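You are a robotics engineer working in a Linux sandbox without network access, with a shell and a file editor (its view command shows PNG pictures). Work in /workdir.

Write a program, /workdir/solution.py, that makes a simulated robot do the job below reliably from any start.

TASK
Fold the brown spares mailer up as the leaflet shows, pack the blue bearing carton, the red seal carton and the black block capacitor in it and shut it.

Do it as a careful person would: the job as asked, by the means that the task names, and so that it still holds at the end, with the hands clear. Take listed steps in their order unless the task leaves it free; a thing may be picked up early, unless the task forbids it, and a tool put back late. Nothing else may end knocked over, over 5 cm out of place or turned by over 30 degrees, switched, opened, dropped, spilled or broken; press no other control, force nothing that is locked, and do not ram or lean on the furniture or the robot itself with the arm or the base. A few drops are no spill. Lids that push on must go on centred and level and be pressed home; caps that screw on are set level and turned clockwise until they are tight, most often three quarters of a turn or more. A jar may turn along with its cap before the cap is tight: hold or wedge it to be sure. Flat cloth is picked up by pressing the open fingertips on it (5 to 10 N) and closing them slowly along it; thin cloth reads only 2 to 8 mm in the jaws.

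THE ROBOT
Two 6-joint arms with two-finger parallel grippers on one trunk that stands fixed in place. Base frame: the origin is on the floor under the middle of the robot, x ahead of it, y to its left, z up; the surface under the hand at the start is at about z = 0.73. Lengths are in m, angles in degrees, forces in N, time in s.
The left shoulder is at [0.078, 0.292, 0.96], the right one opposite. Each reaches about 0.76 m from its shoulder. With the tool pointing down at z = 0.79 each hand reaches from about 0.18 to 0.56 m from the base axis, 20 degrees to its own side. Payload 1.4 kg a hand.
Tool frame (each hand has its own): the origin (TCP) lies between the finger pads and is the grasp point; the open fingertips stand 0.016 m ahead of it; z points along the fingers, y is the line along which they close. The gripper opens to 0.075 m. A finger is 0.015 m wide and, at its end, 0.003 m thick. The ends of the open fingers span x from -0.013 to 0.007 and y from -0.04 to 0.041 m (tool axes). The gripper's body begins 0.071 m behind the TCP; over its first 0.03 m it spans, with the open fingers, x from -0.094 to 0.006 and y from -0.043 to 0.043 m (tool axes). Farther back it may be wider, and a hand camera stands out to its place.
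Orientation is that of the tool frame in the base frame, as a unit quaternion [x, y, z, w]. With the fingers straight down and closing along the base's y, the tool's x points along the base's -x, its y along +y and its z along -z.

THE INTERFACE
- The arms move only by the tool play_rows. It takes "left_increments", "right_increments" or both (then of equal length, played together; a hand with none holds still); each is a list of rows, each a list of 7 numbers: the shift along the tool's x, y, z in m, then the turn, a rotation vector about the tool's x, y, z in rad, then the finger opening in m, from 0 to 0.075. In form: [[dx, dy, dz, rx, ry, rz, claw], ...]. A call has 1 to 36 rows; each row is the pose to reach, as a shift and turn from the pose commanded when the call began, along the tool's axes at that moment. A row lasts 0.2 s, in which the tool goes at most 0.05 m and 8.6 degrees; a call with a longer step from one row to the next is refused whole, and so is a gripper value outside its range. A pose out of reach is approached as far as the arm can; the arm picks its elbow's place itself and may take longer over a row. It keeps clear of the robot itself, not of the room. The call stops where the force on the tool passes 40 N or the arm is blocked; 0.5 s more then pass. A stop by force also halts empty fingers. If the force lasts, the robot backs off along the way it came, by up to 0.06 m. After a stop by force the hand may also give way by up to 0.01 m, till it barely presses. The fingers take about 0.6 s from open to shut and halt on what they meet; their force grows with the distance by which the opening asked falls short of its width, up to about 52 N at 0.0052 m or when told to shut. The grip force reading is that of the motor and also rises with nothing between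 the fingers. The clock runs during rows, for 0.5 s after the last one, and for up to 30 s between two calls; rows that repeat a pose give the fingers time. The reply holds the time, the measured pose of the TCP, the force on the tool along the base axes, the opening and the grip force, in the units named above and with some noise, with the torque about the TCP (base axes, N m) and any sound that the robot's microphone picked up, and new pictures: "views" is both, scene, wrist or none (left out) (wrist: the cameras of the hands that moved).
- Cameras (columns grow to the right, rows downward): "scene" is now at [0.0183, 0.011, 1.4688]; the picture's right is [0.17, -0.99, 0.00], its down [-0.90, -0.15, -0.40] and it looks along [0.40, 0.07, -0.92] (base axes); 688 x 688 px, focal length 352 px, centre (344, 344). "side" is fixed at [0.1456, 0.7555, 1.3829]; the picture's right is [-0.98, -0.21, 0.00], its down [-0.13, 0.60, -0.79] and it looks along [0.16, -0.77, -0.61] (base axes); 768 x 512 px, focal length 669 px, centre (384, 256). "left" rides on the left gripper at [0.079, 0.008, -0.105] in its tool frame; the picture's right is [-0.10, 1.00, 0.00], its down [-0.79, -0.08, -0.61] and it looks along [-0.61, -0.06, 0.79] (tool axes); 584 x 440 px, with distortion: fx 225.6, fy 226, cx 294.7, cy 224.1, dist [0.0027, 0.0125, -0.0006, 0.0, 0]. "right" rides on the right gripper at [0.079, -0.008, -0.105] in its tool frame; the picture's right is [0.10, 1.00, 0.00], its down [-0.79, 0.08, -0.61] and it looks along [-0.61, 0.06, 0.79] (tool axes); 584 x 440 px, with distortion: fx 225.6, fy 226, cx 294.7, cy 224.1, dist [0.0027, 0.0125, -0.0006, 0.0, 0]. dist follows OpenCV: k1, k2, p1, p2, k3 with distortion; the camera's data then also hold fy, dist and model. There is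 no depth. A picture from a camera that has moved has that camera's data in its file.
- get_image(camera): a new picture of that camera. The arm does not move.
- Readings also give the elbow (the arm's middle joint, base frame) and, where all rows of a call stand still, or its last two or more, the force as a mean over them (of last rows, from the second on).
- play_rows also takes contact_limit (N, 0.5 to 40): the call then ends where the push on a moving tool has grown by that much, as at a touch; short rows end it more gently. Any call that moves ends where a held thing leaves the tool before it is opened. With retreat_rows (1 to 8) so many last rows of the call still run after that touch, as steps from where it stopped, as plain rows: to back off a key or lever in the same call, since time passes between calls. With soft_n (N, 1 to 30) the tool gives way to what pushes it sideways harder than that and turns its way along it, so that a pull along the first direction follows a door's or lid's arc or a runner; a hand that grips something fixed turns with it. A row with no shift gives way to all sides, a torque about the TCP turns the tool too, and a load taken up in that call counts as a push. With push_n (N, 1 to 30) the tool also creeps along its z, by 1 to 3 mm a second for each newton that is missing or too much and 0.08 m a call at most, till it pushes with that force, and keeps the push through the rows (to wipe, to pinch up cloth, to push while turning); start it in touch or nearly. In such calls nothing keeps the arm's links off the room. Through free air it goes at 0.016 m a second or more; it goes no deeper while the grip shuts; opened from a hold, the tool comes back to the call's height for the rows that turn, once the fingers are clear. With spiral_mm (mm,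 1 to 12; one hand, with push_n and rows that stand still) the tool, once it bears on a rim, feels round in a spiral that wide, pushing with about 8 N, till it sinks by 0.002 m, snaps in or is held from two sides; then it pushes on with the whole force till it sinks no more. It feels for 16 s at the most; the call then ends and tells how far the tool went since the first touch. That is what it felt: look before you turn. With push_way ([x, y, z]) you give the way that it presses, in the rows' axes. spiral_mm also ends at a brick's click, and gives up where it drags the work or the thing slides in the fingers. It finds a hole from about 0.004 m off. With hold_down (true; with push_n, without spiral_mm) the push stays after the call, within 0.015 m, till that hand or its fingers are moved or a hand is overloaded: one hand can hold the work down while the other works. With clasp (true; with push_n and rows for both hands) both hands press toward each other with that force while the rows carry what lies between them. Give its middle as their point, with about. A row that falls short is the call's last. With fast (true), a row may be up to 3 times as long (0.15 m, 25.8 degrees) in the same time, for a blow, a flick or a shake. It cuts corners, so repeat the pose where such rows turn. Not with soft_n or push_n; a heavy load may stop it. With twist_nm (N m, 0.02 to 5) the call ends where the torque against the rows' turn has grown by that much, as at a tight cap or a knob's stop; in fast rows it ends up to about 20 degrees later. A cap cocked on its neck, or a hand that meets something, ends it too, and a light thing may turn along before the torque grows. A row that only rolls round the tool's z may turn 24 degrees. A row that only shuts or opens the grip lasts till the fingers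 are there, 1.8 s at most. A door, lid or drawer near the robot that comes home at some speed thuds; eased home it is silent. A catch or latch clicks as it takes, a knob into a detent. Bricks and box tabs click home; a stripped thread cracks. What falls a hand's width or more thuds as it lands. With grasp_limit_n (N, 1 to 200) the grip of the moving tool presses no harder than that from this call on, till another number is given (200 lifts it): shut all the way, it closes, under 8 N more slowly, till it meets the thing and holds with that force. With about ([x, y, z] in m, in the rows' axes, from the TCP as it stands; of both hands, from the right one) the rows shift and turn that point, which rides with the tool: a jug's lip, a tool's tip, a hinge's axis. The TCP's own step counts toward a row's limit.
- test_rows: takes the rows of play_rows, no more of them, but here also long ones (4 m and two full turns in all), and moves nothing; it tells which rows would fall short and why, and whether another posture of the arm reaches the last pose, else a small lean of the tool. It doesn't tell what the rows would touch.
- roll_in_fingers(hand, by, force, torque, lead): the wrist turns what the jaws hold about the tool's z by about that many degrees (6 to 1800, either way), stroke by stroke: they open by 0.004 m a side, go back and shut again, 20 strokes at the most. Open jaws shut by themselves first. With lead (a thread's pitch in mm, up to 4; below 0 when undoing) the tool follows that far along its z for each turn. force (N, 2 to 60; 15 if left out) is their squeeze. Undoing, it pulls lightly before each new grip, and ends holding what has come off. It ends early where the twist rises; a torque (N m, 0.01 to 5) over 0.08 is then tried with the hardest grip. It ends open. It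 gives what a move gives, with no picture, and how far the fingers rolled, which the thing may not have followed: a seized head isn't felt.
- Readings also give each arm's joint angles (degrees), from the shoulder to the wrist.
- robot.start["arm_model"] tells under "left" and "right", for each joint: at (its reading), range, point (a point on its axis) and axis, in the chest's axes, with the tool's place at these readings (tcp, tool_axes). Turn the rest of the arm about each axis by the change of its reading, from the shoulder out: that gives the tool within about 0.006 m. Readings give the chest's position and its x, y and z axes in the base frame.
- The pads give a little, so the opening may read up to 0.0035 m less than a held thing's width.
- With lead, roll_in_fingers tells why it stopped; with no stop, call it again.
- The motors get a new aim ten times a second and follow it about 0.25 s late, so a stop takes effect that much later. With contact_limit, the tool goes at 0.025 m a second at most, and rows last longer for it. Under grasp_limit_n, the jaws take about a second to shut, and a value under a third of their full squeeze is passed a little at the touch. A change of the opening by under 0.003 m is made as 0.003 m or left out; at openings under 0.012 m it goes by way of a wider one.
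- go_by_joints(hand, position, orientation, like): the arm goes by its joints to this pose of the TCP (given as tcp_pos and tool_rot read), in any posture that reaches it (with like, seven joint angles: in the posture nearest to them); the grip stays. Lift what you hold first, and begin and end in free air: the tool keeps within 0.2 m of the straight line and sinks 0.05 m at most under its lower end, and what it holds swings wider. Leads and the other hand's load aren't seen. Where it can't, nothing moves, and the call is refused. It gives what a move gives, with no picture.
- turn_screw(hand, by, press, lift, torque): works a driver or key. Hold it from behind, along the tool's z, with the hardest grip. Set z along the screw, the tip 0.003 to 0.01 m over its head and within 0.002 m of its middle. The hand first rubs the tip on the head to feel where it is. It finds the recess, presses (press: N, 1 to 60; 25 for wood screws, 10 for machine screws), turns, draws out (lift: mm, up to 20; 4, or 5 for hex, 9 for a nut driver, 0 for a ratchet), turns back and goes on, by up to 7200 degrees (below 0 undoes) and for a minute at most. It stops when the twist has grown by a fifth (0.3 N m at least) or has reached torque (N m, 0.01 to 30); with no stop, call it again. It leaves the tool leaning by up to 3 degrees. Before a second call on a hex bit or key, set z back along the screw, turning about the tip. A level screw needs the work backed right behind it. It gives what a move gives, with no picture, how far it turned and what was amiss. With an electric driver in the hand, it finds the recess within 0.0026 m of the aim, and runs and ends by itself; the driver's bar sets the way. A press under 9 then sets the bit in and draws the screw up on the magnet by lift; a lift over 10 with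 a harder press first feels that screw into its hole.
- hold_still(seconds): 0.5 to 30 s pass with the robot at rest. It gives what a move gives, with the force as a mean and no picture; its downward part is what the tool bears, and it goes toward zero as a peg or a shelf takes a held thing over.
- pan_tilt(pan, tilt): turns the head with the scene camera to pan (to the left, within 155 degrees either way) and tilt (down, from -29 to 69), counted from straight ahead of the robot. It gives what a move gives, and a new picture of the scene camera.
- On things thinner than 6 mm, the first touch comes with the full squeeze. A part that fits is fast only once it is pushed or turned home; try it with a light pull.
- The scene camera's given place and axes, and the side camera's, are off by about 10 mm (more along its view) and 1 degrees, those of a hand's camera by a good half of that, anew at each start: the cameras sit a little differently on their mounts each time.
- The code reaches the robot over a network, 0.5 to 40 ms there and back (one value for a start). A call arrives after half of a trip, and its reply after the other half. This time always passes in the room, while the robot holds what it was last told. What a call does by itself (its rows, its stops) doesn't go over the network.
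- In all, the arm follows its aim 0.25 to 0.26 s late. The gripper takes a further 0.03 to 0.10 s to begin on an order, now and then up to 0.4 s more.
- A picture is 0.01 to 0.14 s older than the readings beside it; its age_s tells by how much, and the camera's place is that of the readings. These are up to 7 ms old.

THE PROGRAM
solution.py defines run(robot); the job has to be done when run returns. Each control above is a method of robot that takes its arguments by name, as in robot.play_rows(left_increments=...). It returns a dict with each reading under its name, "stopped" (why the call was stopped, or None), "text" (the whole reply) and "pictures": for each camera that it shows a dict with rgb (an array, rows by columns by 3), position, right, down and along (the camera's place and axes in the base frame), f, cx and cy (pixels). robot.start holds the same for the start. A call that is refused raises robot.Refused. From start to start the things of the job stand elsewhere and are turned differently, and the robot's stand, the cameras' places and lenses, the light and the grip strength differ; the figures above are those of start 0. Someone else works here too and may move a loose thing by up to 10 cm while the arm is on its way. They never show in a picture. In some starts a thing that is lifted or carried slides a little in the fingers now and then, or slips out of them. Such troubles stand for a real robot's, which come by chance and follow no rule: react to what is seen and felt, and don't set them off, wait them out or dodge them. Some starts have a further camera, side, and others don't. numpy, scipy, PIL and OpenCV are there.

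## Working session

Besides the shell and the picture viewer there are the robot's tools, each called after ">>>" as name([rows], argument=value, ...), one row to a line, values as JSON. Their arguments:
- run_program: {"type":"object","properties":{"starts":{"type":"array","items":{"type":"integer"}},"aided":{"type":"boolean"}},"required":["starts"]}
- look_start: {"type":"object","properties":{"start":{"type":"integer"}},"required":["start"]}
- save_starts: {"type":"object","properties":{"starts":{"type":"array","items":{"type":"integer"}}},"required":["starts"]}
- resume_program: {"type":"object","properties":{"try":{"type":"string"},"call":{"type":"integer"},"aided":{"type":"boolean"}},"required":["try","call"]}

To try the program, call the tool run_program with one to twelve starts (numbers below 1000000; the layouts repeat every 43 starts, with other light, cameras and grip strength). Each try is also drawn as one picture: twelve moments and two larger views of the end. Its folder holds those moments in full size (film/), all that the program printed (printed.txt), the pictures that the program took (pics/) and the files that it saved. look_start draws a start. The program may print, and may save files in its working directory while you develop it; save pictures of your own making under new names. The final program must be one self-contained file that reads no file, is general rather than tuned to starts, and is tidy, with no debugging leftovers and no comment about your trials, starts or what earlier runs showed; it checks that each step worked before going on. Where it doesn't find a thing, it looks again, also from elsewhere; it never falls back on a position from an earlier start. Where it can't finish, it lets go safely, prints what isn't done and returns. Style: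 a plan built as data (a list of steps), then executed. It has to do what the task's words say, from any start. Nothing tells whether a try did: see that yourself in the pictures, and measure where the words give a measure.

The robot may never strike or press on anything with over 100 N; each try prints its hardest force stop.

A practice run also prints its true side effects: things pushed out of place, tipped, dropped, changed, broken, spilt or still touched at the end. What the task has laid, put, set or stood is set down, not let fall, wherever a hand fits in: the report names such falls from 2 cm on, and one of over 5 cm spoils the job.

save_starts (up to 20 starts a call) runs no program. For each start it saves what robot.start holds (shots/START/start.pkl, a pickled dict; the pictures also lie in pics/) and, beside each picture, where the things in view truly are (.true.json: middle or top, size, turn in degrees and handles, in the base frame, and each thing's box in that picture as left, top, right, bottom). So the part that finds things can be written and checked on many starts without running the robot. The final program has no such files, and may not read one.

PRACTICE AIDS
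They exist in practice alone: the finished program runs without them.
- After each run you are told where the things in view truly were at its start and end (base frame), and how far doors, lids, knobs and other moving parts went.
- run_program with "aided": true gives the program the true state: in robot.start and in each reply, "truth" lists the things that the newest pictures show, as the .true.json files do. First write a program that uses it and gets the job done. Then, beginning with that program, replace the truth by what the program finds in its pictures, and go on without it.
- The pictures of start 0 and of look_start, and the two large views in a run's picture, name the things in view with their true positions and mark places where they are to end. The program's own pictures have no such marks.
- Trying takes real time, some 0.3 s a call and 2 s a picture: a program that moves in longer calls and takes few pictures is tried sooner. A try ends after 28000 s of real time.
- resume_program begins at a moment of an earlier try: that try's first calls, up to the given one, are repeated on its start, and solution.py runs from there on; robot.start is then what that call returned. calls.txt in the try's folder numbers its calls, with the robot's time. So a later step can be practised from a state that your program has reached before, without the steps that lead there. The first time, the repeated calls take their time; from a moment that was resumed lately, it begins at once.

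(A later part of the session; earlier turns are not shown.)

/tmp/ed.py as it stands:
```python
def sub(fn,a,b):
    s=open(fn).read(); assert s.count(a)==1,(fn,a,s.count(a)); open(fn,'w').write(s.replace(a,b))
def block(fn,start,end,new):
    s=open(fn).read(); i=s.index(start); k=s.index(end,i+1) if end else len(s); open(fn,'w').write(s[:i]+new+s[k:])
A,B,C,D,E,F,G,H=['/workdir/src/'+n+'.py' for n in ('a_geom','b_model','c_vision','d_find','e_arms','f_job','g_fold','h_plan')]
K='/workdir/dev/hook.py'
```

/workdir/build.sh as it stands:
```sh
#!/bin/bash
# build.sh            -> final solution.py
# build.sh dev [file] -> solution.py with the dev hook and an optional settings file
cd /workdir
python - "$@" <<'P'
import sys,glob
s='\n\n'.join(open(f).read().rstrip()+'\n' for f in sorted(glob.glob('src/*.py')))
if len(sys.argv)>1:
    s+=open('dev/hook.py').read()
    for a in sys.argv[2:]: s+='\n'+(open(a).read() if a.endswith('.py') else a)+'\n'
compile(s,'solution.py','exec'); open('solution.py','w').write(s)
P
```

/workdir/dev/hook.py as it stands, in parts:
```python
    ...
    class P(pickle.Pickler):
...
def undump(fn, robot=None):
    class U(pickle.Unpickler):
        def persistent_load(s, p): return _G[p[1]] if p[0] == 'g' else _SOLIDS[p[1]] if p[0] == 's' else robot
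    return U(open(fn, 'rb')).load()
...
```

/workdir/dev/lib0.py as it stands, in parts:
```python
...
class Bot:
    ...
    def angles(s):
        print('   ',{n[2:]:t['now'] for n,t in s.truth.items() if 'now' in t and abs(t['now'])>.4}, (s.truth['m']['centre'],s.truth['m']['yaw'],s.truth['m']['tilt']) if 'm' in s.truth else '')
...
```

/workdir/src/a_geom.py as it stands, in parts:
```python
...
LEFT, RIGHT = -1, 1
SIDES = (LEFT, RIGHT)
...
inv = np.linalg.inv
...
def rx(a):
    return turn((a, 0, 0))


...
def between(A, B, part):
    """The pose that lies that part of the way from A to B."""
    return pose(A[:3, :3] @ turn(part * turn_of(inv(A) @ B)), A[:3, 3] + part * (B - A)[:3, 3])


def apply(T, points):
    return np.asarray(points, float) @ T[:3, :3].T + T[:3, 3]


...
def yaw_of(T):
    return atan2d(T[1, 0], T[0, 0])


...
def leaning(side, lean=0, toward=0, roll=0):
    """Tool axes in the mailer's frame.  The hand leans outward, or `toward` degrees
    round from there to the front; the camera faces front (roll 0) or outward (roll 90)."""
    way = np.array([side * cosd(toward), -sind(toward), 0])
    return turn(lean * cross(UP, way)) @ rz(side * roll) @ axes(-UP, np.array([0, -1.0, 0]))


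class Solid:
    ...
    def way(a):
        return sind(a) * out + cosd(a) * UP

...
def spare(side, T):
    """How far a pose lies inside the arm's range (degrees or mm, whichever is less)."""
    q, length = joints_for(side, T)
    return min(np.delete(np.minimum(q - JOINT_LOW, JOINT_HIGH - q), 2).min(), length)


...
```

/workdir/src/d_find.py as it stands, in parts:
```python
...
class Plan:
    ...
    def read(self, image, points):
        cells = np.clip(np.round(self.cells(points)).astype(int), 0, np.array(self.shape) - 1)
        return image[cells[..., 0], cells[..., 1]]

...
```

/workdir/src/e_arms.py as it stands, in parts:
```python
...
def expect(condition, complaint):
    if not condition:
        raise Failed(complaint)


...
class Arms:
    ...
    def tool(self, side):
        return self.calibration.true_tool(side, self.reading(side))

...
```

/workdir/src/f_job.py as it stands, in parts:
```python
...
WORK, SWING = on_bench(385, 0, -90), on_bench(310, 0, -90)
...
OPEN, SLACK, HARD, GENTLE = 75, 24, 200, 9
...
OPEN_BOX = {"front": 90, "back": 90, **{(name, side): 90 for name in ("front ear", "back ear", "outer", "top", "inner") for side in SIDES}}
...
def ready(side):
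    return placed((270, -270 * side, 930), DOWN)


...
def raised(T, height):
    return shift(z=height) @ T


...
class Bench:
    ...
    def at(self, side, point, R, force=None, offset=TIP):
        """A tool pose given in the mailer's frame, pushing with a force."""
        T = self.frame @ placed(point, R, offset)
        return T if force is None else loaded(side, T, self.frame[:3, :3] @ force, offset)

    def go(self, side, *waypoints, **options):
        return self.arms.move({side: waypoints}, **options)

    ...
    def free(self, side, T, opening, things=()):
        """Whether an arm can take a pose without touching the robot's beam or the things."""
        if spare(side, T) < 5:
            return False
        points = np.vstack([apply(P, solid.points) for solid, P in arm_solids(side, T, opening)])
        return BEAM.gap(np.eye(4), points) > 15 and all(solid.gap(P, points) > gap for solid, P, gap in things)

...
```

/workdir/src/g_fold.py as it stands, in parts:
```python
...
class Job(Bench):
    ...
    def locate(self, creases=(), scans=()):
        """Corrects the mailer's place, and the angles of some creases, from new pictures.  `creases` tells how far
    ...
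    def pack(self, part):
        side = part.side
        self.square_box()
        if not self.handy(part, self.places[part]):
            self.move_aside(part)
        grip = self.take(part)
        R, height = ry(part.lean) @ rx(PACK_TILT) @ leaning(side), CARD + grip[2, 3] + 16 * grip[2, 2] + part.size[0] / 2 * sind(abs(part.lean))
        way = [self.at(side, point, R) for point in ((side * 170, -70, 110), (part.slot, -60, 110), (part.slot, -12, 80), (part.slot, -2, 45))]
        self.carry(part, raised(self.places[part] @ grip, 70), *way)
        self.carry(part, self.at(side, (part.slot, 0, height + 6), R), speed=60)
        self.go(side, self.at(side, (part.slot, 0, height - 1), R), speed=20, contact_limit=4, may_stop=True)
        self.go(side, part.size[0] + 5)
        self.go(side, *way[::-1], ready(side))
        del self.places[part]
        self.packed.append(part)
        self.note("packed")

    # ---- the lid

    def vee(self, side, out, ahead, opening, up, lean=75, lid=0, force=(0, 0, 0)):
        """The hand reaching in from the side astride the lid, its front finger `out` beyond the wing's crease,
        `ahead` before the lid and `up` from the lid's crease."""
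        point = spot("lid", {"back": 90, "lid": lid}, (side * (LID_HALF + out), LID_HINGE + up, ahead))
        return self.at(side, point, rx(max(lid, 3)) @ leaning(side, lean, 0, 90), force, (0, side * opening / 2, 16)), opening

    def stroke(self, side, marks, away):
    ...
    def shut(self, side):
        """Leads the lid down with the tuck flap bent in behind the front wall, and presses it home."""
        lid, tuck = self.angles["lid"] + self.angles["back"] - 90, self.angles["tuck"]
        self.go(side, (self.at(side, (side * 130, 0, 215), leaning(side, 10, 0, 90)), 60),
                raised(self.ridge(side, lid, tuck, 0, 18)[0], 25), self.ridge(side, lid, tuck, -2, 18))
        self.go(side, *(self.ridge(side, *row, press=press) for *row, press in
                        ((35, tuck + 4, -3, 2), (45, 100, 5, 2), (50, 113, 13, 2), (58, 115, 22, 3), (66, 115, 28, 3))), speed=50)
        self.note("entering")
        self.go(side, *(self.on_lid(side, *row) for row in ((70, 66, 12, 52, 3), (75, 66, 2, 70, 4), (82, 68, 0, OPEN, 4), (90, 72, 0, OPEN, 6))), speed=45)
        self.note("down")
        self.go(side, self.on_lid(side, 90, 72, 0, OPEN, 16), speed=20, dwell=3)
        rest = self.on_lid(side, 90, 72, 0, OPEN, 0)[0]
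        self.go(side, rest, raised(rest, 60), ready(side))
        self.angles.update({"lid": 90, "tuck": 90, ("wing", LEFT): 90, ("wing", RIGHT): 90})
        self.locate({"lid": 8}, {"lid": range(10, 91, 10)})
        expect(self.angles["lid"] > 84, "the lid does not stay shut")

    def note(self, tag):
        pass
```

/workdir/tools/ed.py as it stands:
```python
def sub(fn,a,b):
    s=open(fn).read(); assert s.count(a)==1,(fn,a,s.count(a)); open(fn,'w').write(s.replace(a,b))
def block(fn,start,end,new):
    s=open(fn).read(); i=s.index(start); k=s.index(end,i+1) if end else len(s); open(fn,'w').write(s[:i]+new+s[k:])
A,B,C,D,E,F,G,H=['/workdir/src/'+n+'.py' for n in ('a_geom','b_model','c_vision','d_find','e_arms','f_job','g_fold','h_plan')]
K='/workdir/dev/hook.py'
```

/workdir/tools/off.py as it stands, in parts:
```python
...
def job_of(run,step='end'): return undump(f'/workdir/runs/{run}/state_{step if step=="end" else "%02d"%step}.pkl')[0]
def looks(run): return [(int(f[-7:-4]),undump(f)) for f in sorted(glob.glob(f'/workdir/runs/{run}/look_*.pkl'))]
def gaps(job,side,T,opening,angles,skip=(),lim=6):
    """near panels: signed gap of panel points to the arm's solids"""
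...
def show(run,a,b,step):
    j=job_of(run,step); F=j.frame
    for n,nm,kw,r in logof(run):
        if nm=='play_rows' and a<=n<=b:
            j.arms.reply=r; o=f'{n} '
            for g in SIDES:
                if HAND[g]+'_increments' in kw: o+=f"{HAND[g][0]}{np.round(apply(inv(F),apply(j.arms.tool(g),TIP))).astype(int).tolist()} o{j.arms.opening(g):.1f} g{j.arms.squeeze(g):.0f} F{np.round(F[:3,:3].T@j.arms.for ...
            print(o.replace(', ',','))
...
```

```bash
cd /workdir && cat > /tmp/e.py <<'E'
exec(open('/workdir/tools/ed.py').read())
sub(G,'''        self.go(side, rest, raised(rest, 60), ready(side))
        self.angles.update({"lid": 90, "tuck": 90, ("wing", LEFT): 90, ("wing", RIGHT): 90})
        self.locate({"lid": 8}, {"lid": range(10, 91, 10)})
        expect(self.angles["lid"] > 84, "the lid does not stay shut")''','''        gap = (self.arms.tool(side) - rest)[2, 3]
        self.go(side, rest, raised(rest, 60), ready(side))
        self.angles.update({"lid": 90, "tuck": 85, ("wing", LEFT): 100, ("wing", RIGHT): 100})
        self.locate(scans={"lid": range(10, 91, 10)})
        expect(gap < 3 and self.angles["lid"] > 80, "the lid does not stay shut")''')
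sub(G,'''        self.go(side, *way[::-1], ready(side))
        del self.places[part]
        self.packed.append(part)
        self.note("packed")
''','''        self.go(side, *way[::-1], ready(side))
        del self.places[part]
        self.packed.append(part)
        self.look_inside(side)

    def look_inside(self, side):
        """A hand's camera looks straight down into the box."""
        R = leaning(side, 18, 0, 90)
        self.go(side, (self.at(side, (side * 42, -25, 115), R), OPEN), dwell=2)
        views = self.views([side])
        self.go(side, ready(side))
        return views[0]
''')
E
python /tmp/e.py && cat > /tmp/t.py <<'E'
exec(open('/workdir/tools/off.py').read())
j=job_of('082_start5',22); j.frame=WORK
A={**OPEN_BOX,'lid':2}
for side in SIDES:
  for roll in (90,-90):
    T=j.at(side,(side*42,-25,115),leaning(side,18,0,roll)); cam=apply(inv(WORK)@T,(79,0,-105)); 
    print(side,roll,cam,spare(side,T),gaps(j,side,T,75,A,lim=40),[ (round(s,1),gaps(j,side,between(T,ready(side),s),75,A,lim=20)) for s in (.2,.4,.6)])
E
python /tmp/t.py; sed -n 120,137p src/a_geom.py
```

```text
-1 90 [-154.5  -25.   205.7] 44.794790486119325 {'front': (37, 0), 'lid': (13, 4), 'tuck': (7, 5), 'wL': (18, 4)} [(0.2, {'tuck': (4, 5)}), (0.4, {}), (0.6, {})]
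-1 -90 [ -4.3 -25.  254.5] -1.2261974729672716 {'lid': (13, 1), 'tuck': (8, 2), 'wL': (15, 1)} [(0.2, {}), (0.4, {}), (0.6, {})]
1 90 [154.5 -25.  205.7] 44.794790486107544 {'front': (37, 3), 'lid': (13, 1), 'tuck': (7, 2), 'wR': (17, 1)} [(0.2, {'tuck': (4, 2)}), (0.4, {}), (0.6, {})]
1 -90 [  4.3 -25.  254.5] -1.2261974729267138 {'lid': (13, 4), 'tuck': (8, 5), 'wR': (15, 4)} [(0.2, {}), (0.4, {}), (0.6, {})]
    z = unit(z)
    x = unit(x - z * (z @ x))
    return np.column_stack([x, cross(z, x), z])


def placed(point, R, offset=TIP):
    """The tool pose with axes R that has its point `offset` at `point`."""
    return pose(R, np.asarray(point, float) - R @ offset)


def leaning(side, lean=0, toward=0, roll=0):
    """Tool axes in the mailer's frame.  The hand leans outward, or `toward` degrees
    round from there to the front; the camera faces front (roll 0) or outward (roll 90)."""
    way = np.array([side * cosd(toward), -sind(toward), 0])
    return turn(lean * cross(UP, way)) @ rz(side * roll) @ axes(-UP, np.array([0, -1.0, 0]))


class Solid:
```

```bash
cd /workdir && cat > /tmp/e.py <<'E'
exec(open('/workdir/tools/ed.py').read())
sub(G,'''        R = leaning(side, 18, 0, 90)
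        self.go(side, (self.at(side, (side * 42, -25, 115), R), OPEN), dwell=2)
''','''        self.go(side, (self.at(side, (-side * 42, -50, 115), leaning(side, -4, 0, 90)), OPEN), dwell=2)
''')
sub(G,'''self.go(side, *way[::-1], ready(side))
        del''','''self.go(side, *way[:0:-1])
        del''')
E
python /tmp/e.py && cat > /tmp/t.py <<'E'
exec(open('/workdir/tools/off.py').read())
j=job_of('082_start5',22); j.frame=WORK
A={**OPEN_BOX,'lid':2}
for side in SIDES:
    T=j.at(side, (-side * 42, -50, 115), leaning(side, -4, 0, 90)); cam=apply(inv(WORK)@T,(79,0,-105)); 
    S=j.at(side,(side*45,-60,110),rx(30)@leaning(side))
    print(side,cam,spare(side,T),j.free(side,T,75),gaps(j,side,T,75,A,lim=40),[ (round(s,1),gaps(j,side,between(T,ready(side),s),75,A,lim=30)) for s in (.2,.4,.6)],[ (round(s,1),gaps(j,side,between(T,S,s),75,A,lim=30),j.free(side,between(T,S,s),75)) for s in (.2,.4,.6,.8)])
E
python /tmp/t.py; ./build.sh dev "NOTES=lambda i: i in (7,15,28)" "VERBOSE=lambda i: i in (7,15,17,21,27,28)"
```

```text
-1 [-28.4 -50.  241.2] 11.464990119138378 True {'lid': (39, 4), 'tuck': (25, 4)} [(0.2, {'tuck': (14, 5)}), (0.4, {'tuck': (10, 5)}), (0.6, {})] [(0.2, {'lid': (29, 4), 'tuck': (18, 4)}, True), (0.4, {'tuck': (7, 5)}, True), (0.6, {'tuck': (10, 5)}, True), (0.8, {'tuck': (25, 5)}, True)]
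1 [ 28.4 -50.  241.2] 11.464990119156056 True {'lid': (39, 1), 'tuck': (25, 1)} [(0.2, {'tuck': (14, 2)}), (0.4, {'tuck': (9, 2)}), (0.6, {})] [(0.2, {'lid': (29, 1), 'tuck': (18, 1)}, True), (0.4, {'tuck': (6, 2)}, True), (0.6, {'tuck': (10, 2)}, True), (0.8, {'tuck': (25, 2)}, True)]
```

```bash
cd /workdir && cat > /tmp/t.py <<'E'
exec(open('/workdir/tools/off.py').read())
j=job_of('082_start5',22); j.frame=WORK
A={**OPEN_BOX,'lid':2}
def chk(side,P):
    m=99;f=True
    for a,b in zip(P,P[1:]):
        for s in np.linspace(0,1,8):
            T=between(a,b,s); g=gaps(j,side,T,75,A,lim=99); m=min([m]+[x[0] for x in g.values()]); f&=j.free(side,T,75)
    return m,f
for side in SIDES:
    S=j.at(side,(side*45,-60,110),rx(30)@leaning(side)); R=leaning(side,-4,0,90)
    T=j.at(side, (-side * 42, -62, 115), R)
    for M in ((side*90,-85,140),(side*110,-90,150)):
        M_=j.at(side,M,leaning(side,0,0,70)); print(side,M,chk(side,[S,M_,T]),chk(side,[T,M_,ready(side)]),chk(side,[T,ready(side)]))
E
python /tmp/t.py
```

```text
-1 (-90, -85, 140) (19, True) (24, True) (15, True)
-1 (-110, -90, 150) (23, True) (28, True) (15, True)
1 (90, -85, 140) (19, True) (24, True) (15, True)
1 (110, -90, 150) (23, True) (28, True) (15, True)
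```

```bash
cd /workdir && cat > /tmp/e.py <<'E'
exec(open('/workdir/tools/ed.py').read())
sub(G,'''        self.go(side, (self.at(side, (-side * 42, -50, 115), leaning(side, -4, 0, 90)), OPEN), dwell=2)
        views = self.views([side])
        self.go(side, ready(side))
''','''        before = self.at(side, (side * 110, -90, 150), leaning(side, 0, 0, 70))
        self.go(side, (before, OPEN), self.at(side, (-side * 42, -62, 115), leaning(side, -4, 0, 90)), dwell=2)
        views = self.views([side])
        self.go(side, before, ready(side))
''')
E
python /tmp/e.py; ./build.sh dev "NOTES=lambda i: i in (7,15,28)" "VERBOSE=lambda i: i in (7,15,17,21,27,28)"
```

```text
(no output)
```

>>> run_program(starts=[0,29,12], aided=true)

```text
start 0: the program ran to its end; ended at 631 s after 460 calls; force stops 0; side effects: none; picture: runs/085_start0/film.png
truly, at the start (base frame, m): brown spares mailer middle [0.31, 0.027, 0.731], turned -28.0 degrees; blue bearing carton middle [0.213, 0.225, 0.738], turned -56.0 degrees; brown spares mailer inside top [0.312, 0.031, 0.733], turned -28.0 degrees; red seal carton middle [0.424, 0.333, 0.74], turned 143.0 degrees; black block capacitor middle [0.219, -0.125, 0.739], turned -113.0 degrees; brown spares mailer front wall middle [0.271, -0.045, 0.731], turned to 0.0 degrees (shut 90.0, open 0.0); brown spares mailer left front ear middle [0.173, 0.009, 0.731], turned to -0.0 degrees (shut 90.0, open 0.0); brown spares mailer right front ear middle [0.37, -0.098, 0.731], turned to -0.0 degrees (shut 90.0, open 0.0); brown spares mailer left outer wall middle [0.2, 0.087, 0.731], turned to -0.0 degrees (shut 90.0, open 0.0); brown spares mailer back wall middle [0.35, 0.1, 0.731], turned to -0.0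 degrees (shut 90.0, open 0.0); brown spares mailer right outer wall middle [0.42, -0.032, 0.731], turned to -0.0 degrees (shut 90.0, open 0.0); brown spares mailer left wall top middle [0.17, 0.104, 0.731], turned to -0.0 degrees (shut 90.0, open 0.0); brown spares mailer left back ear middle [0.25, 0.153, 0.731], turned to 0.0 degrees (shut 90.0, open 0.0); brown spares mailer right wall top middle [0.451, -0.049, 0.731], turned to -0.0 degrees (shut 90.0, open 0.0); brown spares mailer right back ear middle [0.448, 0.045, 0.731], turned to 0.0 degrees (shut 90.0, open 0.0); brown spares mailer left inner wall middle [0.14, 0.12, 0.731], turned to -0.0 degrees (shut 90.0, open 0.0)
truly, at the end (base frame, m): brown spares mailer middle [0.374, -0.001, 0.731], turned -86.0 degrees; blue bearing carton middle [0.368, 0.044, 0.741], turned 5.0 degrees; brown spares mailer inside top [0.378, -0.001, 0.733], turned -86.0 degrees; red seal carton middle [0.375, -0.009, 0.743], turned -178.0 degrees; black block capacitor middle [0.387, -0.053, 0.742], turned -176.0 degrees; brown spares mailer left wall top middle [0.368, 0.089, 0.795], turned to 80.8 degrees (shut 90.0, open 0.0); brown spares mailer right wall top middle [0.38, -0.091, 0.795], turned to 79.9 degrees (shut 90.0, open 0.0); brown spares mailer left front ear middle [0.339, 0.087, 0.762], turned to 89.5 degrees (shut 90.0, open 0.0); brown spares mailer left outer wall middle [0.368, 0.092, 0.763], turned to 89.6 degrees (shut 90.0, open 0.0); brown spares mailer right front ear middle [0.351, -0.093, 0.762], turned to 89.5 degrees (shut 90.0, open 0.0); brown spares mailer left inner wall middle [0.369, 0.085, 0.765], turned to 98.5 degrees (shut 90.0, open 0.0); brown spares mailer left lid wing middle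 [0.371, 0.075, 0.77], turned to 103.2 degrees (shut 90.0, open 0.0); brown spares mailer right outer wall middle [0.38, -0.095, 0.763], turned to 89.6 degrees (shut 90.0, open 0.0); brown spares mailer right inner wall middle [0.38, -0.088, 0.765], turned to 99.3 degrees (shut 90.0, open 0.0); brown spares mailer left back ear middle [0.396, 0.09, 0.761], turned to 89.5 degrees (shut 90.0, open 0.0); brown spares mailer right lid wing middle [0.381, -0.079, 0.769], turned to 99.1 degrees (shut 90.0, open 0.0)
truly, parts that move: brown spares mailer front wall turns from 90 (shut) to 0 (open) degrees: 0 at the start, -26.4 to 91.4 on the way, 89.2 at the end; brown spares mailer left front ear turns from 90 (shut) to 0 (open) degrees: -0 at the start, -0 to 172 on the way, 89.5 at the end; brown spares mailer right front ear turns from 90 (shut) to 0 (open) degrees: -0 at the start, -0 to 172 on the way, 89.5 at the end; brown spares mailer left outer wall turns from 90 (shut) to 0 (open) degrees: -0 at the start, -4.3 to 90.3 on the way, 89.6 at the end; brown spares mailer back wall turns from 90 (shut) to 0 (open) degrees: -0 at the start, -0 to 138.6 on the way, 91.2 at the end; brown spares mailer right outer wall turns from 90 (shut) to 0 (open) degrees: -0 at the start, -0 to 90.4 on the way, 89.6 at the end; brown spares mailer left wall top turns from 90 (shut) to 0 (open) degrees: -0 at the start, -0.1 to 98.9 on the way, 80.8 at the end; brown spares mailer left back ear turns from 90 (shut) to 0 (open) degrees: 0 at the start, 0 to 169.3 on the way, 89.5 at the end
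   [123] gripped 0.7:  r62.6[0,-3,12]
   [134] gripped 0.6:  r69.6[0,-1,16]
   [138] 9: front14  r66.1[0,-3,19]
   [145] gripped 1.1:  l67.9[1,-2,14] r65.9[0,-3,17]
   [152] 28: front42  l58.6[0,-3,14]
   [160] gripped 0.2:  l58.4[0,-2,14] r44.8[-1,0,9]
   [167] STOP stopped in row 1 (right hand): the held thing left the tool; the commanded pose is now the measured 
7 [112] raise the front wall: 364,-2,-87/363,-1,-88 feR6/0
   [235] erect: back91 beL90  l2.2[-3,-10,20] r2.2[2,-1,22]
   [242] astride: back68 beL86  l14.2[-1,0,0] r2.2[2,-2,22]
   [246] dragged: back91 beL90  l2.8[0,-1,8] r2.2[2,0,22]
   [249] hard:  l2.3[1,2,0] r2.2[1,-1,23]
15 [231] join the left ears: 380,-1,-90/379,-1,-90 back92/91
   [286] heard click
   [310] STOP stopped in row 2 (left hand): the held thing left the tool; the commanded pose is now the measured o
   [329] heard click
17 [300] roll the left side w: 383,-0,-90/382,0,-91 lid-8/-2 iL91/99 iR87/99
   [356] STOP stopped in row 2 (left hand): the force on the tool changed by as much as was asked; the commanded p
   [390] STOP stopped in row 2 (left hand): the force on the tool changed by as much as was asked; the commanded p
21 [378] pack the red seal ca: 384,1,-90/382,0,-91 lid-5 wL-7/-1 iL88/98 tR72/80 iR81/99
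27 [441] crease the lid: 390,-1,-89/388,-2,-90 lid13 tuck81 wL104/103 tL90/81 wR100/99 tR75/80 iR78/99
   [450] entering: lid70 tuck114  l41.8[-1,-1,2] r45.4[-1,-1,0]
   [452] down: lid90 tuck90  l75.0[-1,0,4] r45.4[0,1,-1]
28 [447] shut the lid: 376,-1,-85/374,-1,-86 tL90/81 iR78/99
UNDONE []

start 29: the program ran to its end; ended at 551 s after 406 calls; force stops 0; side effects: none; picture: runs/085_start29/film.png
truly, at the start (base frame, m): brown spares mailer middle [0.42, -0.002, 0.731], turned -89.0 degrees; blue bearing carton middle [0.528, 0.243, 0.738], turned 72.0 degrees; brown spares mailer inside top [0.424, -0.002, 0.733], turned -89.0 degrees; red seal carton middle [0.53, 0.33, 0.74], turned -118.0 degrees; black block capacitor middle [0.648, -0.285, 0.739], turned 131.0 degrees; brown spares mailer right front ear middle [0.341, -0.116, 0.731], turned to -0.0 degrees (shut 90.0, open 0.0); brown spares mailer right wall top middle [0.424, -0.161, 0.731], turned to -0.0 degrees (shut 90.0, open 0.0); brown spares mailer right outer wall middle [0.423, -0.127, 0.731], turned to -0.0 degrees (shut 90.0, open 0.0); brown spares mailer right inner wall middle [0.425, -0.195, 0.731], turned to -0.0 degrees (shut 90.0, open 0.0); brown spares mailer right back ear middle [0.504, -0.112, 0.731], turned to 0.0 degrees (shut 90.0, open 0.0); brown spares mailer front wall middle [0.337, -0.004, 0.731], turned to 0.0 degrees (shut 90.0, open 0.0); brown spares mailer back wall middle [0.503, 0.001, 0.731], turned to -0.0 degrees (shut 90.0, open 0.0); brown spares mailer right lid wing middle [0.587, -0.102, 0.731], turned to 0.0 degrees (shut 90.0, open 0.0); large former block middle [0.42, 0.49, 0.736], turned -8.0 degrees; brown spares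 mailer left front ear middle [0.335, 0.109, 0.731], turned to -0.0 degrees (shut 90.0, open 0.0); brown spares mailer lid middle [0.584, 0.003, 0.731], turned to -0.0 degrees (shut 90.0, open 0.0)
truly, at the end (base frame, m): brown spares mailer middle [0.383, 0.011, 0.731], turned -88.0 degrees; blue bearing carton middle [0.373, 0.054, 0.741], turned 92.0 degrees; brown spares mailer inside top [0.387, 0.011, 0.733], turned -88.0 degrees; red seal carton middle [0.383, 0.005, 0.743], turned -89.0 degrees; black block capacitor middle [0.375, -0.044, 0.742], turned -179.0 degrees; brown spares mailer left wall top middle [0.38, 0.101, 0.795], turned to 80.1 degrees (shut 90.0, open 0.0); brown spares mailer right wall top middle [0.386, -0.079, 0.795], turned to 80.6 degrees (shut 90.0, open 0.0); brown spares mailer left front ear middle [0.351, 0.1, 0.762], turned to 89.5 degrees (shut 90.0, open 0.0); brown spares mailer right front ear middle [0.357, -0.08, 0.762], turned to 89.5 degrees (shut 90.0, open 0.0); brown spares mailer left outer wall middle [0.38, 0.105, 0.763], turned to 89.6 degrees (shut 90.0, open 0.0); brown spares mailer left inner wall middle [0.38, 0.098, 0.765], turned to 99.2 degrees (shut 90.0, open 0.0); brown spares mailer right outer wall middle [0.386, -0.082, 0.763], turned to 89.6 degrees (shut 90.0, open 0.0); brown spares mailer left lid wing middle [0.382, 0.088, 0.77], turned to 103.2 degrees (shut 90.0, open 0.0); brown spares mailer right inner wall middle [0.386, -0.075, 0.765], turned to 98.6 degrees (shut 90.0, open 0.0); brown spares mailer right lid wing middle [0.387, -0.067, 0.769], turned to 98.9 degrees (shut 90.0, open 0.0); brown spares mailer left back ear middle [0.409, 0.102, 0.761], turned to 89.5 degrees (shut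 90.0, open 0.0)
truly, parts that move: brown spares mailer right front ear turns from 90 (shut) to 0 (open) degrees: -0 at the start, -0 to 172 on the way, 89.5 at the end; brown spares mailer right wall top turns from 90 (shut) to 0 (open) degrees: -0 at the start, -0 to 98.2 on the way, 80.6 at the end; brown spares mailer right outer wall turns from 90 (shut) to 0 (open) degrees: -0 at the start, -0.2 to 90.4 on the way, 89.6 at the end; brown spares mailer right inner wall turns from 90 (shut) to 0 (open) degrees: -0 at the start, -0 to 110.4 on the way, 98.6 at the end; brown spares mailer right back ear turns from 90 (shut) to 0 (open) degrees: 0 at the start, 0 to 172 on the way, 89.5 at the end; brown spares mailer front wall turns from 90 (shut) to 0 (open) degrees: 0 at the start, -26.4 to 91.3 on the way, 89.2 at the end; brown spares mailer back wall turns from 90 (shut) to 0 (open) degrees: -0 at the start, -0 to 138.7 on the way, 91.2 at the end; brown spares mailer right lid wing turns from 90 (shut) to 0 (open) degrees: 0 at the start, -0.5 to 172 on the way, 98.9 at the end
   [75] gripped 0.7:  r67.0[0,-1,17]
   [79] 9: front14  r66.7[1,-2,17]
   [86] gripped 0.1:  l67.0[0,-3,18] r66.7[0,-2,17]
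   [93] 28: front41  l58.4[0,-3,13]
   [100] gripped 1.1:  l57.8[0,-2,14] r45.9[0,0,8]
   [107] STOP stopped in row 1 (right hand): the held thing left the tool; the commanded pose is now the measured 
7 [64] raise the front wall: 374,-5,-88/375,2,-87
   [176] erect: back90 beL90  l2.0[1,-2,7] r2.3[0,-1,22]
   [182] astride: back68 beL86  l14.2[0,0,0] r2.3[0,0,22]
   [186] dragged: back90 beL90  l2.6[-1,-1,8] r2.3[-1,0,20]
   [189] hard:  l2.3[0,1,0] r2.3[1,-1,22]
15 [172] join the left ears: 384,-4,-91/386,5,-89 back92/90 feR77/87 oR5/0
   [218] heard click
   [270] heard click
17 [236] roll the left side w: 385,-0,-90/383,6,-89 iL89/100
   [297] STOP stopped in row 2 (left hand): the force on the tool changed by as much as was asked; the commanded p
   [315] STOP stopped in row 2 (right hand): the force on the tool changed by as much as was asked; the commanded 
21 [320] pack the red seal ca: 384,-3,-90/382,4,-89 lid-2 iL84/99
   [375] REACH right row 1 (row 1: the arm can't take that pose from this posture; short by 0.0 m and 3.0 degrees)
27 [387] crease the lid: 390,4,-91/387,11,-90 lid17 tuck82 wL103/104 iL88/99 wR97/99 tR87/81
   [396] entering: lid70 tuck109  l43.2[1,-1,4] r45.5[0,-1,0]
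   [398] down: lid89 tuck91  l74.9[0,1,4] r45.5[1,-1,0]
28 [393] shut the lid: 385,4,-89/383,11,-88 iL88/99 tR88/81
UNDONE []

start 12: the program ran to its end; ended at 647 s after 506 calls; force stops 1, the hardest at 40 N; side effects: none; picture: runs/085_start12/film.png
truly, at the start (base frame, m): brown spares mailer middle [0.318, -0.105, 0.731], turned -105.0 degrees; blue bearing carton middle [0.243, 0.119, 0.738], turned 60.0 degrees; brown spares mailer inside top [0.322, -0.106, 0.733], turned -105.0 degrees; red seal carton middle [0.56, 0.214, 0.74], turned -97.0 degrees; black block capacitor middle [0.472, -0.365, 0.739], turned 151.0 degrees; brown spares mailer right outer wall middle [0.285, -0.226, 0.731], turned to -0.0 degrees (shut 90.0, open 0.0); brown spares mailer right back ear middle [0.367, -0.235, 0.731], turned to 0.0 degrees (shut 90.0, open 0.0); brown spares mailer right wall top middle [0.276, -0.259, 0.731], turned to -0.0 degrees (shut 90.0, open 0.0); brown spares mailer right inner wall middle [0.267, -0.292, 0.731], turned to -0.0 degrees (shut 90.0, open 0.0); brown spares mailer right front ear middle [0.21, -0.192, 0.731], turned to -0.0 degrees (shut 90.0, open 0.0); brown spares mailer back wall middle [0.398, -0.127, 0.731], turned to -0.0 degrees (shut 90.0, open 0.0); brown spares mailer right lid wing middle [0.449, -0.25, 0.731], turned to 0.0 degrees (shut 90.0, open 0.0); brown spares mailer left front ear middle [0.269, 0.025, 0.731], turned to -0.0 degrees (shut 90.0, open 0.0); brown spares mailer front wall middle [0.238, -0.083, 0.731], turned to 0.0 degrees (shut 90.0, open 0.0); brown spares mailer left wall top middle [0.36, 0.049, 0.731], turned to -0.0 degrees (shut 90.0, open 0.0); brown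 spares mailer left inner wall middle [0.369, 0.082, 0.731], turned to -0.0 degrees (shut 90.0, open 0.0)
truly, at the end (base frame, m): brown spares mailer middle [0.315, -0.009, 0.731], turned -70.0 degrees; blue bearing carton middle [0.281, 0.021, 0.741], turned 26.0 degrees; brown spares mailer inside top [0.319, -0.008, 0.733], turned -70.0 degrees; red seal carton middle [0.306, -0.016, 0.743], turned -70.0 degrees; black block capacitor middle [0.308, -0.065, 0.742], turned -160.0 degrees; brown spares mailer left wall top middle [0.285, 0.076, 0.795], turned to 80.5 degrees (shut 90.0, open 0.0); brown spares mailer left lid wing middle [0.287, 0.062, 0.808], turned to 103.3 degrees (shut 90.0, open 0.0); brown spares mailer left back ear middle [0.312, 0.085, 0.761], turned to 89.5 degrees (shut 90.0, open 0.0); brown spares mailer left outer wall middle [0.284, 0.079, 0.763], turned to 89.6 degrees (shut 90.0, open 0.0); brown spares mailer left inner wall middle [0.287, 0.073, 0.765], turned to 98.7 degrees (shut 90.0, open 0.0); brown spares mailer right lid wing middle [0.339, -0.084, 0.808], turned to 98.8 degrees (shut 90.0, open 0.0); brown spares mailer right wall top middle [0.346, -0.094, 0.795], turned to 80.2 degrees (shut 90.0, open 0.0); brown spares mailer left front ear middle [0.258, 0.066, 0.762], turned to 89.5 degrees (shut 90.0, open 0.0); brown spares mailer right front ear middle [0.318, -0.104, 0.762], turned to 89.5 degrees (shut 90.0, open 0.0); brown spares mailer tuck flap middle [0.274, -0.024, 0.879], turned to -15.3 degrees (shut 90.0, open 0.0); brown spares mailer right outer wall middle [0.347, -0.097, 0.763], turned to 89.6 degrees (shut 90.0, open 0.0)
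truly, parts that move: brown spares mailer right outer wall turns from 90 (shut) to 0 (open) degrees: -0 at the start, -0 to 90.4 on the way, 89.6 at the end; brown spares mailer right back ear turns from 90 (shut) to 0 (open) degrees: 0 at the start, 0 to 168.8 on the way, 89.5 at the end; brown spares mailer right wall top turns from 90 (shut) to 0 (open) degrees: -0 at the start, -0.1 to 98.7 on the way, 80.2 at the end; brown spares mailer right inner wall turns from 90 (shut) to 0 (open) degrees: -0 at the start, -0 to 110.6 on the way, 99.1 at the end; brown spares mailer right front ear turns from 90 (shut) to 0 (open) degrees: -0 at the start, -0 to 172 on the way, 89.5 at the end; brown spares mailer back wall turns from 90 (shut) to 0 (open) degrees: -0 at the start, -0 to 138.5 on the way, 91.3 at the end; brown spares mailer right lid wing turns from 90 (shut) to 0 (open) degrees: 0 at the start, 0 to 172 on the way, 98.8 at the end; brown spares mailer left front ear turns from 90 (shut) to 0 (open) degrees: -0 at the start, -0 to 172 on the way, 89.5 at the end
h as was asked; the commanded p
   [87] gripped 1.7:  r63.5[2,-3,23]
   [96] gripped 1.7:  r65.8[2,-4,23]
   [100] 9: front13  r65.3[0,-2,18]
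   [106] gripped 3.0:  l66.7[0,-2,14] r65.0[-1,-2,17]
   [113] 28: front36  l58.6[0,-4,10]
   [120] gripped 0.7:  l58.0[1,-2,9] r49.0[-1,-1,10]
   [125] STOP stopped in row 2 (right hand): the force on the tool passed its limit at 40 N (the readings are from
   [126] STOP stopped in row 1 (right hand): the held thing left the tool; the commanded pose is now the measured 
7 [77] raise the front wall: 360,-7,-91/364,-25,-94
   [199] erect: back90  l2.0[-4,-10,19] r2.3[1,0,20]
   [206] astride: back67  l14.2[0,-1,0] r2.3[0,-1,21]
   [210] dragged: back87  l2.9[-2,-4,14] r2.3[1,0,20]
   [213] hard:  l2.3[0,0,0] r2.3[2,0,21]
15 [195] join the left ears: 383,-2,-90/389,-20,-93 back89/87
   [239] heard click
   [262] STOP stopped in row 1 (left hand): the held thing left the tool; the commanded pose is now the measured o
   [281] heard click
17 [252] roll the left side w: 382,3,-89/387,-16,-93 iL88/100
19 [297-311] FAIL 386,4,-91/389,-15,-94 lid-3 tR85/80 :: pack the blue bearing carton: the hand missed the blue bearing carton
   [332] STOP stopped in row 2 (left hand): the force on the tool changed by as much as was asked; the commanded p
   [366] STOP stopped in row 2 (left hand): the force on the tool changed by as much as was asked; the commanded p
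21 [354] pack the red seal ca: 387,4,-91/390,-15,-94 lid-3 tL86/80 iL92/99 tR92/80
27 [421] crease the lid: 375,2,-86/376,-18,-89 lid21 tuck69 wL105/103 oL95/90 tL90/80 iL93/99 wR97/99 tR94/80
   [430] entering: lid63 tuck-8  l42.9[1,-3,9] r45.8[0,0,0]
   [432] down: lid80 tuck-44  l75.1[-1,1,14] r45.8[0,0,0]
28 [427-440] FAIL 370,3,-82/372,-16,-85 tuck83/-21 oL97/90 tL93/80 tR93/80 :: shut the lid: the lid does not stay shut
   [449] entering:  l44.4[-2,-11,28]
   [451] down: t14 l75.1[-2,6,28]
28 [446-459] FAIL 324,7,-70/327,-9,-73 tuck82/-19 oL97/90 tL93/80 oR95/90 tR92/80 :: shut the lid: the lid does not stay shut
   [468] entering: back89  l43.5[-2,-9,29]
   [470] down: back91 wL110 t15 l74.5[-1,5,30]
28 [465-478] FAIL 310,4,-69/313,-11,-73 tuck82/-18 oL96/90 tL93/80 tR92/80 :: shut the lid: the lid does not stay shut
   [487] entering: back89  l42.9[-1,-3,21]
   [489] down: back91 tuck-9 wL107 t17 l75.1[-1,6,30]
28 [484-497] FAIL 313,6,-67/315,-9,-70 tuck83/-15 oL96/90 tL93/80 wR105/99 oR95/90 tR92/80 :: shut the lid: the lid does not stay shut
UNDONE ['shut the lid']
```

View /workdir/runs/085_start12/film.png

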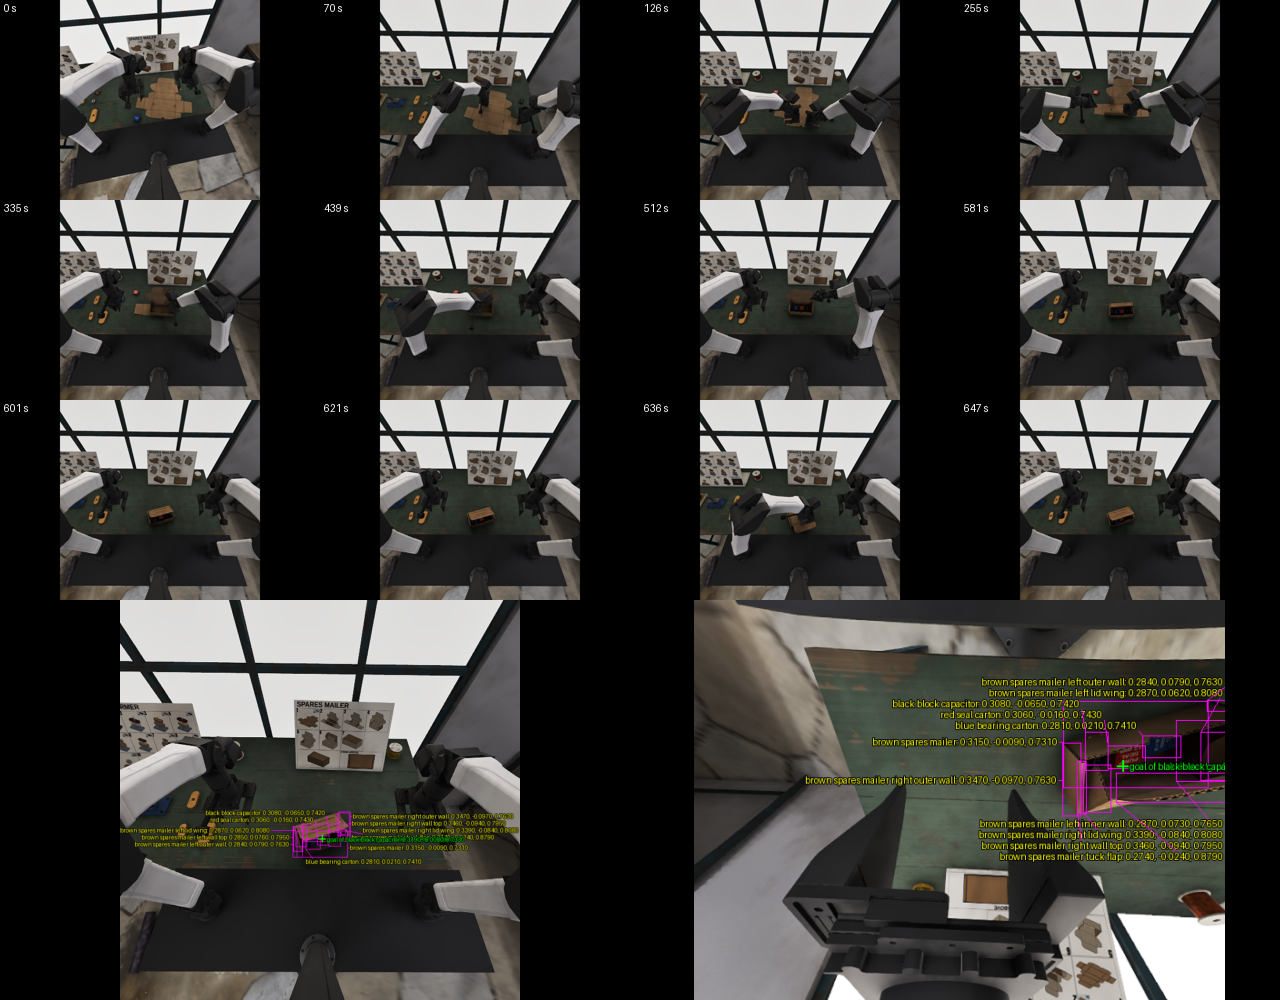

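```bash
cd /workdir && head -12 runs/085_start12/printed.txt | cut -c1-200; cat > /tmp/t.py <<'E'
exec(open('/workdir/tools/off.py').read())
for run in ('085_start12','085_start29','085_start0'):
  print(run)
  for n,d in looks(run):
    if d['step'] in ('hold the lid','fold the tuck flap','crease the lid'):
        T=d['truth']; m=T['m']; print(n,d['step'],np.round(d['frame'][:2,3]),round(yaw_of(d['frame'])),np.round(np.array(m['centre'][:2])*1e3),m['yaw'],{k[2:]:T[k]['now'] for k in T if k in('m lid','m tuck flap')})
  j=job_of(run,23); a=undump(f'/workdir/runs/{run}/state_23.pkl')[1]; b=undump(f'/workdir/runs/{run}/state_24.pkl')[1]
  show(run,a-5,b,23)
E
python /tmp/t.py
```

```text
   [40] STOP stopped in row 7 (left hand): the force on the tool changed by as much as was asked; the commanded p
   [87] gripped 1.7:  r63.5[2,-3,23]
   [96] gripped 1.7:  r65.8[2,-4,23]
   [100] 9: front13  r65.3[0,-2,18]
   [106] gripped 3.0:  l66.7[0,-2,14] r65.0[-1,-2,17]
   [113] 28: front36  l58.6[0,-4,10]
   [120] gripped 0.7:  l58.0[1,-2,9] r49.0[-1,-1,10]
   [125] STOP stopped in row 2 (right hand): the force on the tool passed its limit at 40 N (the readings are from
   [126] STOP stopped in row 1 (right hand): the held thing left the tool; the commanded pose is now the measured 
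7 [77] raise the front wall: 360,-7,-91/364,-25,-94
   [199] erect: back90  l2.0[-4,-10,19] r2.3[1,0,20]
   [206] astride: back67  l14.2[0,-1,0] r2.3[0,-1,21]
085_start12
374 hold the lid [387.   4.] -91 [390. -15.] -94.0 {}
380 hold the lid [385.   0.] -90 [395. -15.] -93.0 {'lid': 5.0, 'tuck flap': 0.0}
393 fold the tuck flap [393.   5.] -90 [374. -13.] -91.0 {'lid': 2.4, 'tuck flap': 0.7}
427 crease the lid [371.   6.] -87 [376. -18.] -89.0 {}
375 r[63,49,100] o40.0 g0 F[1,0,2] 
376 r[62,48,100] o2.0 g57 F[0,-1,3] 
377 r[66,47,99] o2.0 g57 F[-1,-1,6] 
381 l[-49,103,204] o53.9 g0 F[0,3,0] 
382 l[-48,75,206] o53.9 g0 F[0,2,0] r[66,48,99] o2.0 g57 F[-1,1,7] 
383 l[-48,65,205] o53.9 g0 F[-2,3,2] r[66,47,99] o2.0 g57 F[0,-3,6] 
384 l[-49,55,196] o53.6 g0 F[-3,5,6] r[65,45,100] o2.3 g57 F[2,-4,3] 
385 l[-51,50,180] o53.4 g0 F[-3,8,9] r[63,41,101] o2.6 g57 F[5,-4,0] 
386 l[-51,46,167] o49.6 g0 F[-10,6,16] r[62,37,101] o2.9 g57 F[6,-4,-1] 
387 l[-51,50,146] o42.3 g0 F[-4,5,8] r[61,31,101] o2.6 g57 F[4,-5,0] 
388 l[-52,50,132] o28.7 g0 F[-3,4,2] r[61,27,101] o2.3 g56 F[3,-1,0] 
389 l[-53,47,134] o29.0 g0 F[-3,2,-1] r[60,24,102] o2.3 g57 F[3,-1,0] 
390 l[-152,42,197] o60.0 g0 F[1,-1,1] r[63,33,99] o2.0 g57 F[-1,-2,4] 
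085_start29
340 hold the lid [384.  -3.] -90 [382.   4.] -89.0 {}
346 hold the lid [385.   0.] -90 [388.   8.] -89.0 {'lid': 3.4, 'tuck flap': 0.1}
359 fold the tuck flap [390.   1.] -91 [386.  12.] -89.0 {'lid': 2.2, 'tuck flap': 80.4}
393 crease the lid [387.   4.] -90 [387.  11.] -90.0 {}
341 r[66,49,93] o40.6 g0 F[0,0,1] 
342 r[66,49,93] o2.3 g54 F[1,0,2] 
343 r[64,48,92] o2.3 g54 F[3,-1,10] 
347 l[-50,103,205] o55.1 g0 F[1,-2,0] 
348 l[-49,76,206] o54.8 g0 F[-1,2,-1] r[63,49,91] o2.3 g54 F[3,-1,7] 
349 l[-51,67,205] o54.8 g0 F[-2,3,3] r[62,49,92] o2.3 g54 F[4,-3,4] 
350 l[-49,50,195] o54.5 g0 F[0,4,4] r[61,48,93] o2.3 g54 F[4,-3,2] 
351 l[-48,39,179] o54.8 g0 F[-1,3,5] r[60,47,93] o2.3 g54 F[4,0,2] 
352 l[-50,31,158] o51.5 g0 F[1,1,6] r[60,46,94] o2.3 g54 F[2,0,-1] 
353 l[-51,35,146] o42.9 g0 F[0,-1,4] r[59,45,94] o2.3 g54 F[2,3,2] 
354 l[-51,38,137] o28.7 g1 F[-1,-4,4] r[59,44,93] o2.3 g54 F[1,5,2] 
355 l[-52,36,136] o28.7 g1 F[0,-1,2] r[59,44,93] o2.3 g55 F[2,4,3] 
356 l[-153,43,196] o60.1 g0 F[1,-1,0] r[60,46,92] o2.3 g54 F[2,0,6] 
085_start0
398 hold the lid [384.   1.] -90 [382.   0.] -91.0 {}
404 hold the lid [385.   0.] -90 [388.  -1.] -91.0 {'tuck flap': 0.1, 'lid': 4.6}
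417 fold the tuck flap [390.  -0.] -90 [385.  -1.] -90.0 {'tuck flap': 79.9, 'lid': 3.6}
447 crease the lid [388.  -0.] -89 [388.  -2.] -90.0 {}
399 r[62,52,101] o39.1 g0 F[1,-1,1] 
400 r[62,49,100] o2.2 g52 F[0,-1,0] 
401 r[63,49,99] o2.2 g51 F[2,0,8] 
405 l[-50,104,202] o55.0 g0 F[0,2,0] 
406 l[-48,77,206] o55.0 g0 F[0,2,0] r[63,49,99] o2.2 g52 F[2,-1,8] 
407 l[-50,66,205] o54.8 g0 F[1,4,1] r[63,49,100] o2.3 g52 F[1,-4,6] 
408 l[-49,48,198] o54.7 g0 F[-3,4,6] r[62,48,100] o2.3 g52 F[3,-6,6] 
409 l[-48,35,175] o54.7 g0 F[-1,3,6] r[61,47,100] o2.2 g53 F[1,-3,0] 
410 l[-48,33,160] o51.6 g0 F[-2,1,6] r[61,45,101] o2.2 g52 F[2,0,0] 
411 l[-50,34,147] o42.5 g1 F[0,0,5] r[60,44,101] o2.2 g52 F[0,2,0] 
412 l[-51,36,137] o30.0 g1 F[-1,-2,6] r[60,43,101] o2.2 g52 F[0,3,0] 
413 l[-51,35,137] o27.2 g1 F[0,-3,3] r[60,43,101] o2.2 g53 F[-1,4,0] 
414 l[-152,43,195] o60.2 g0 F[0,-1,-1] r[63,46,99] o2.2 g52 F[-1,0,4] 
```

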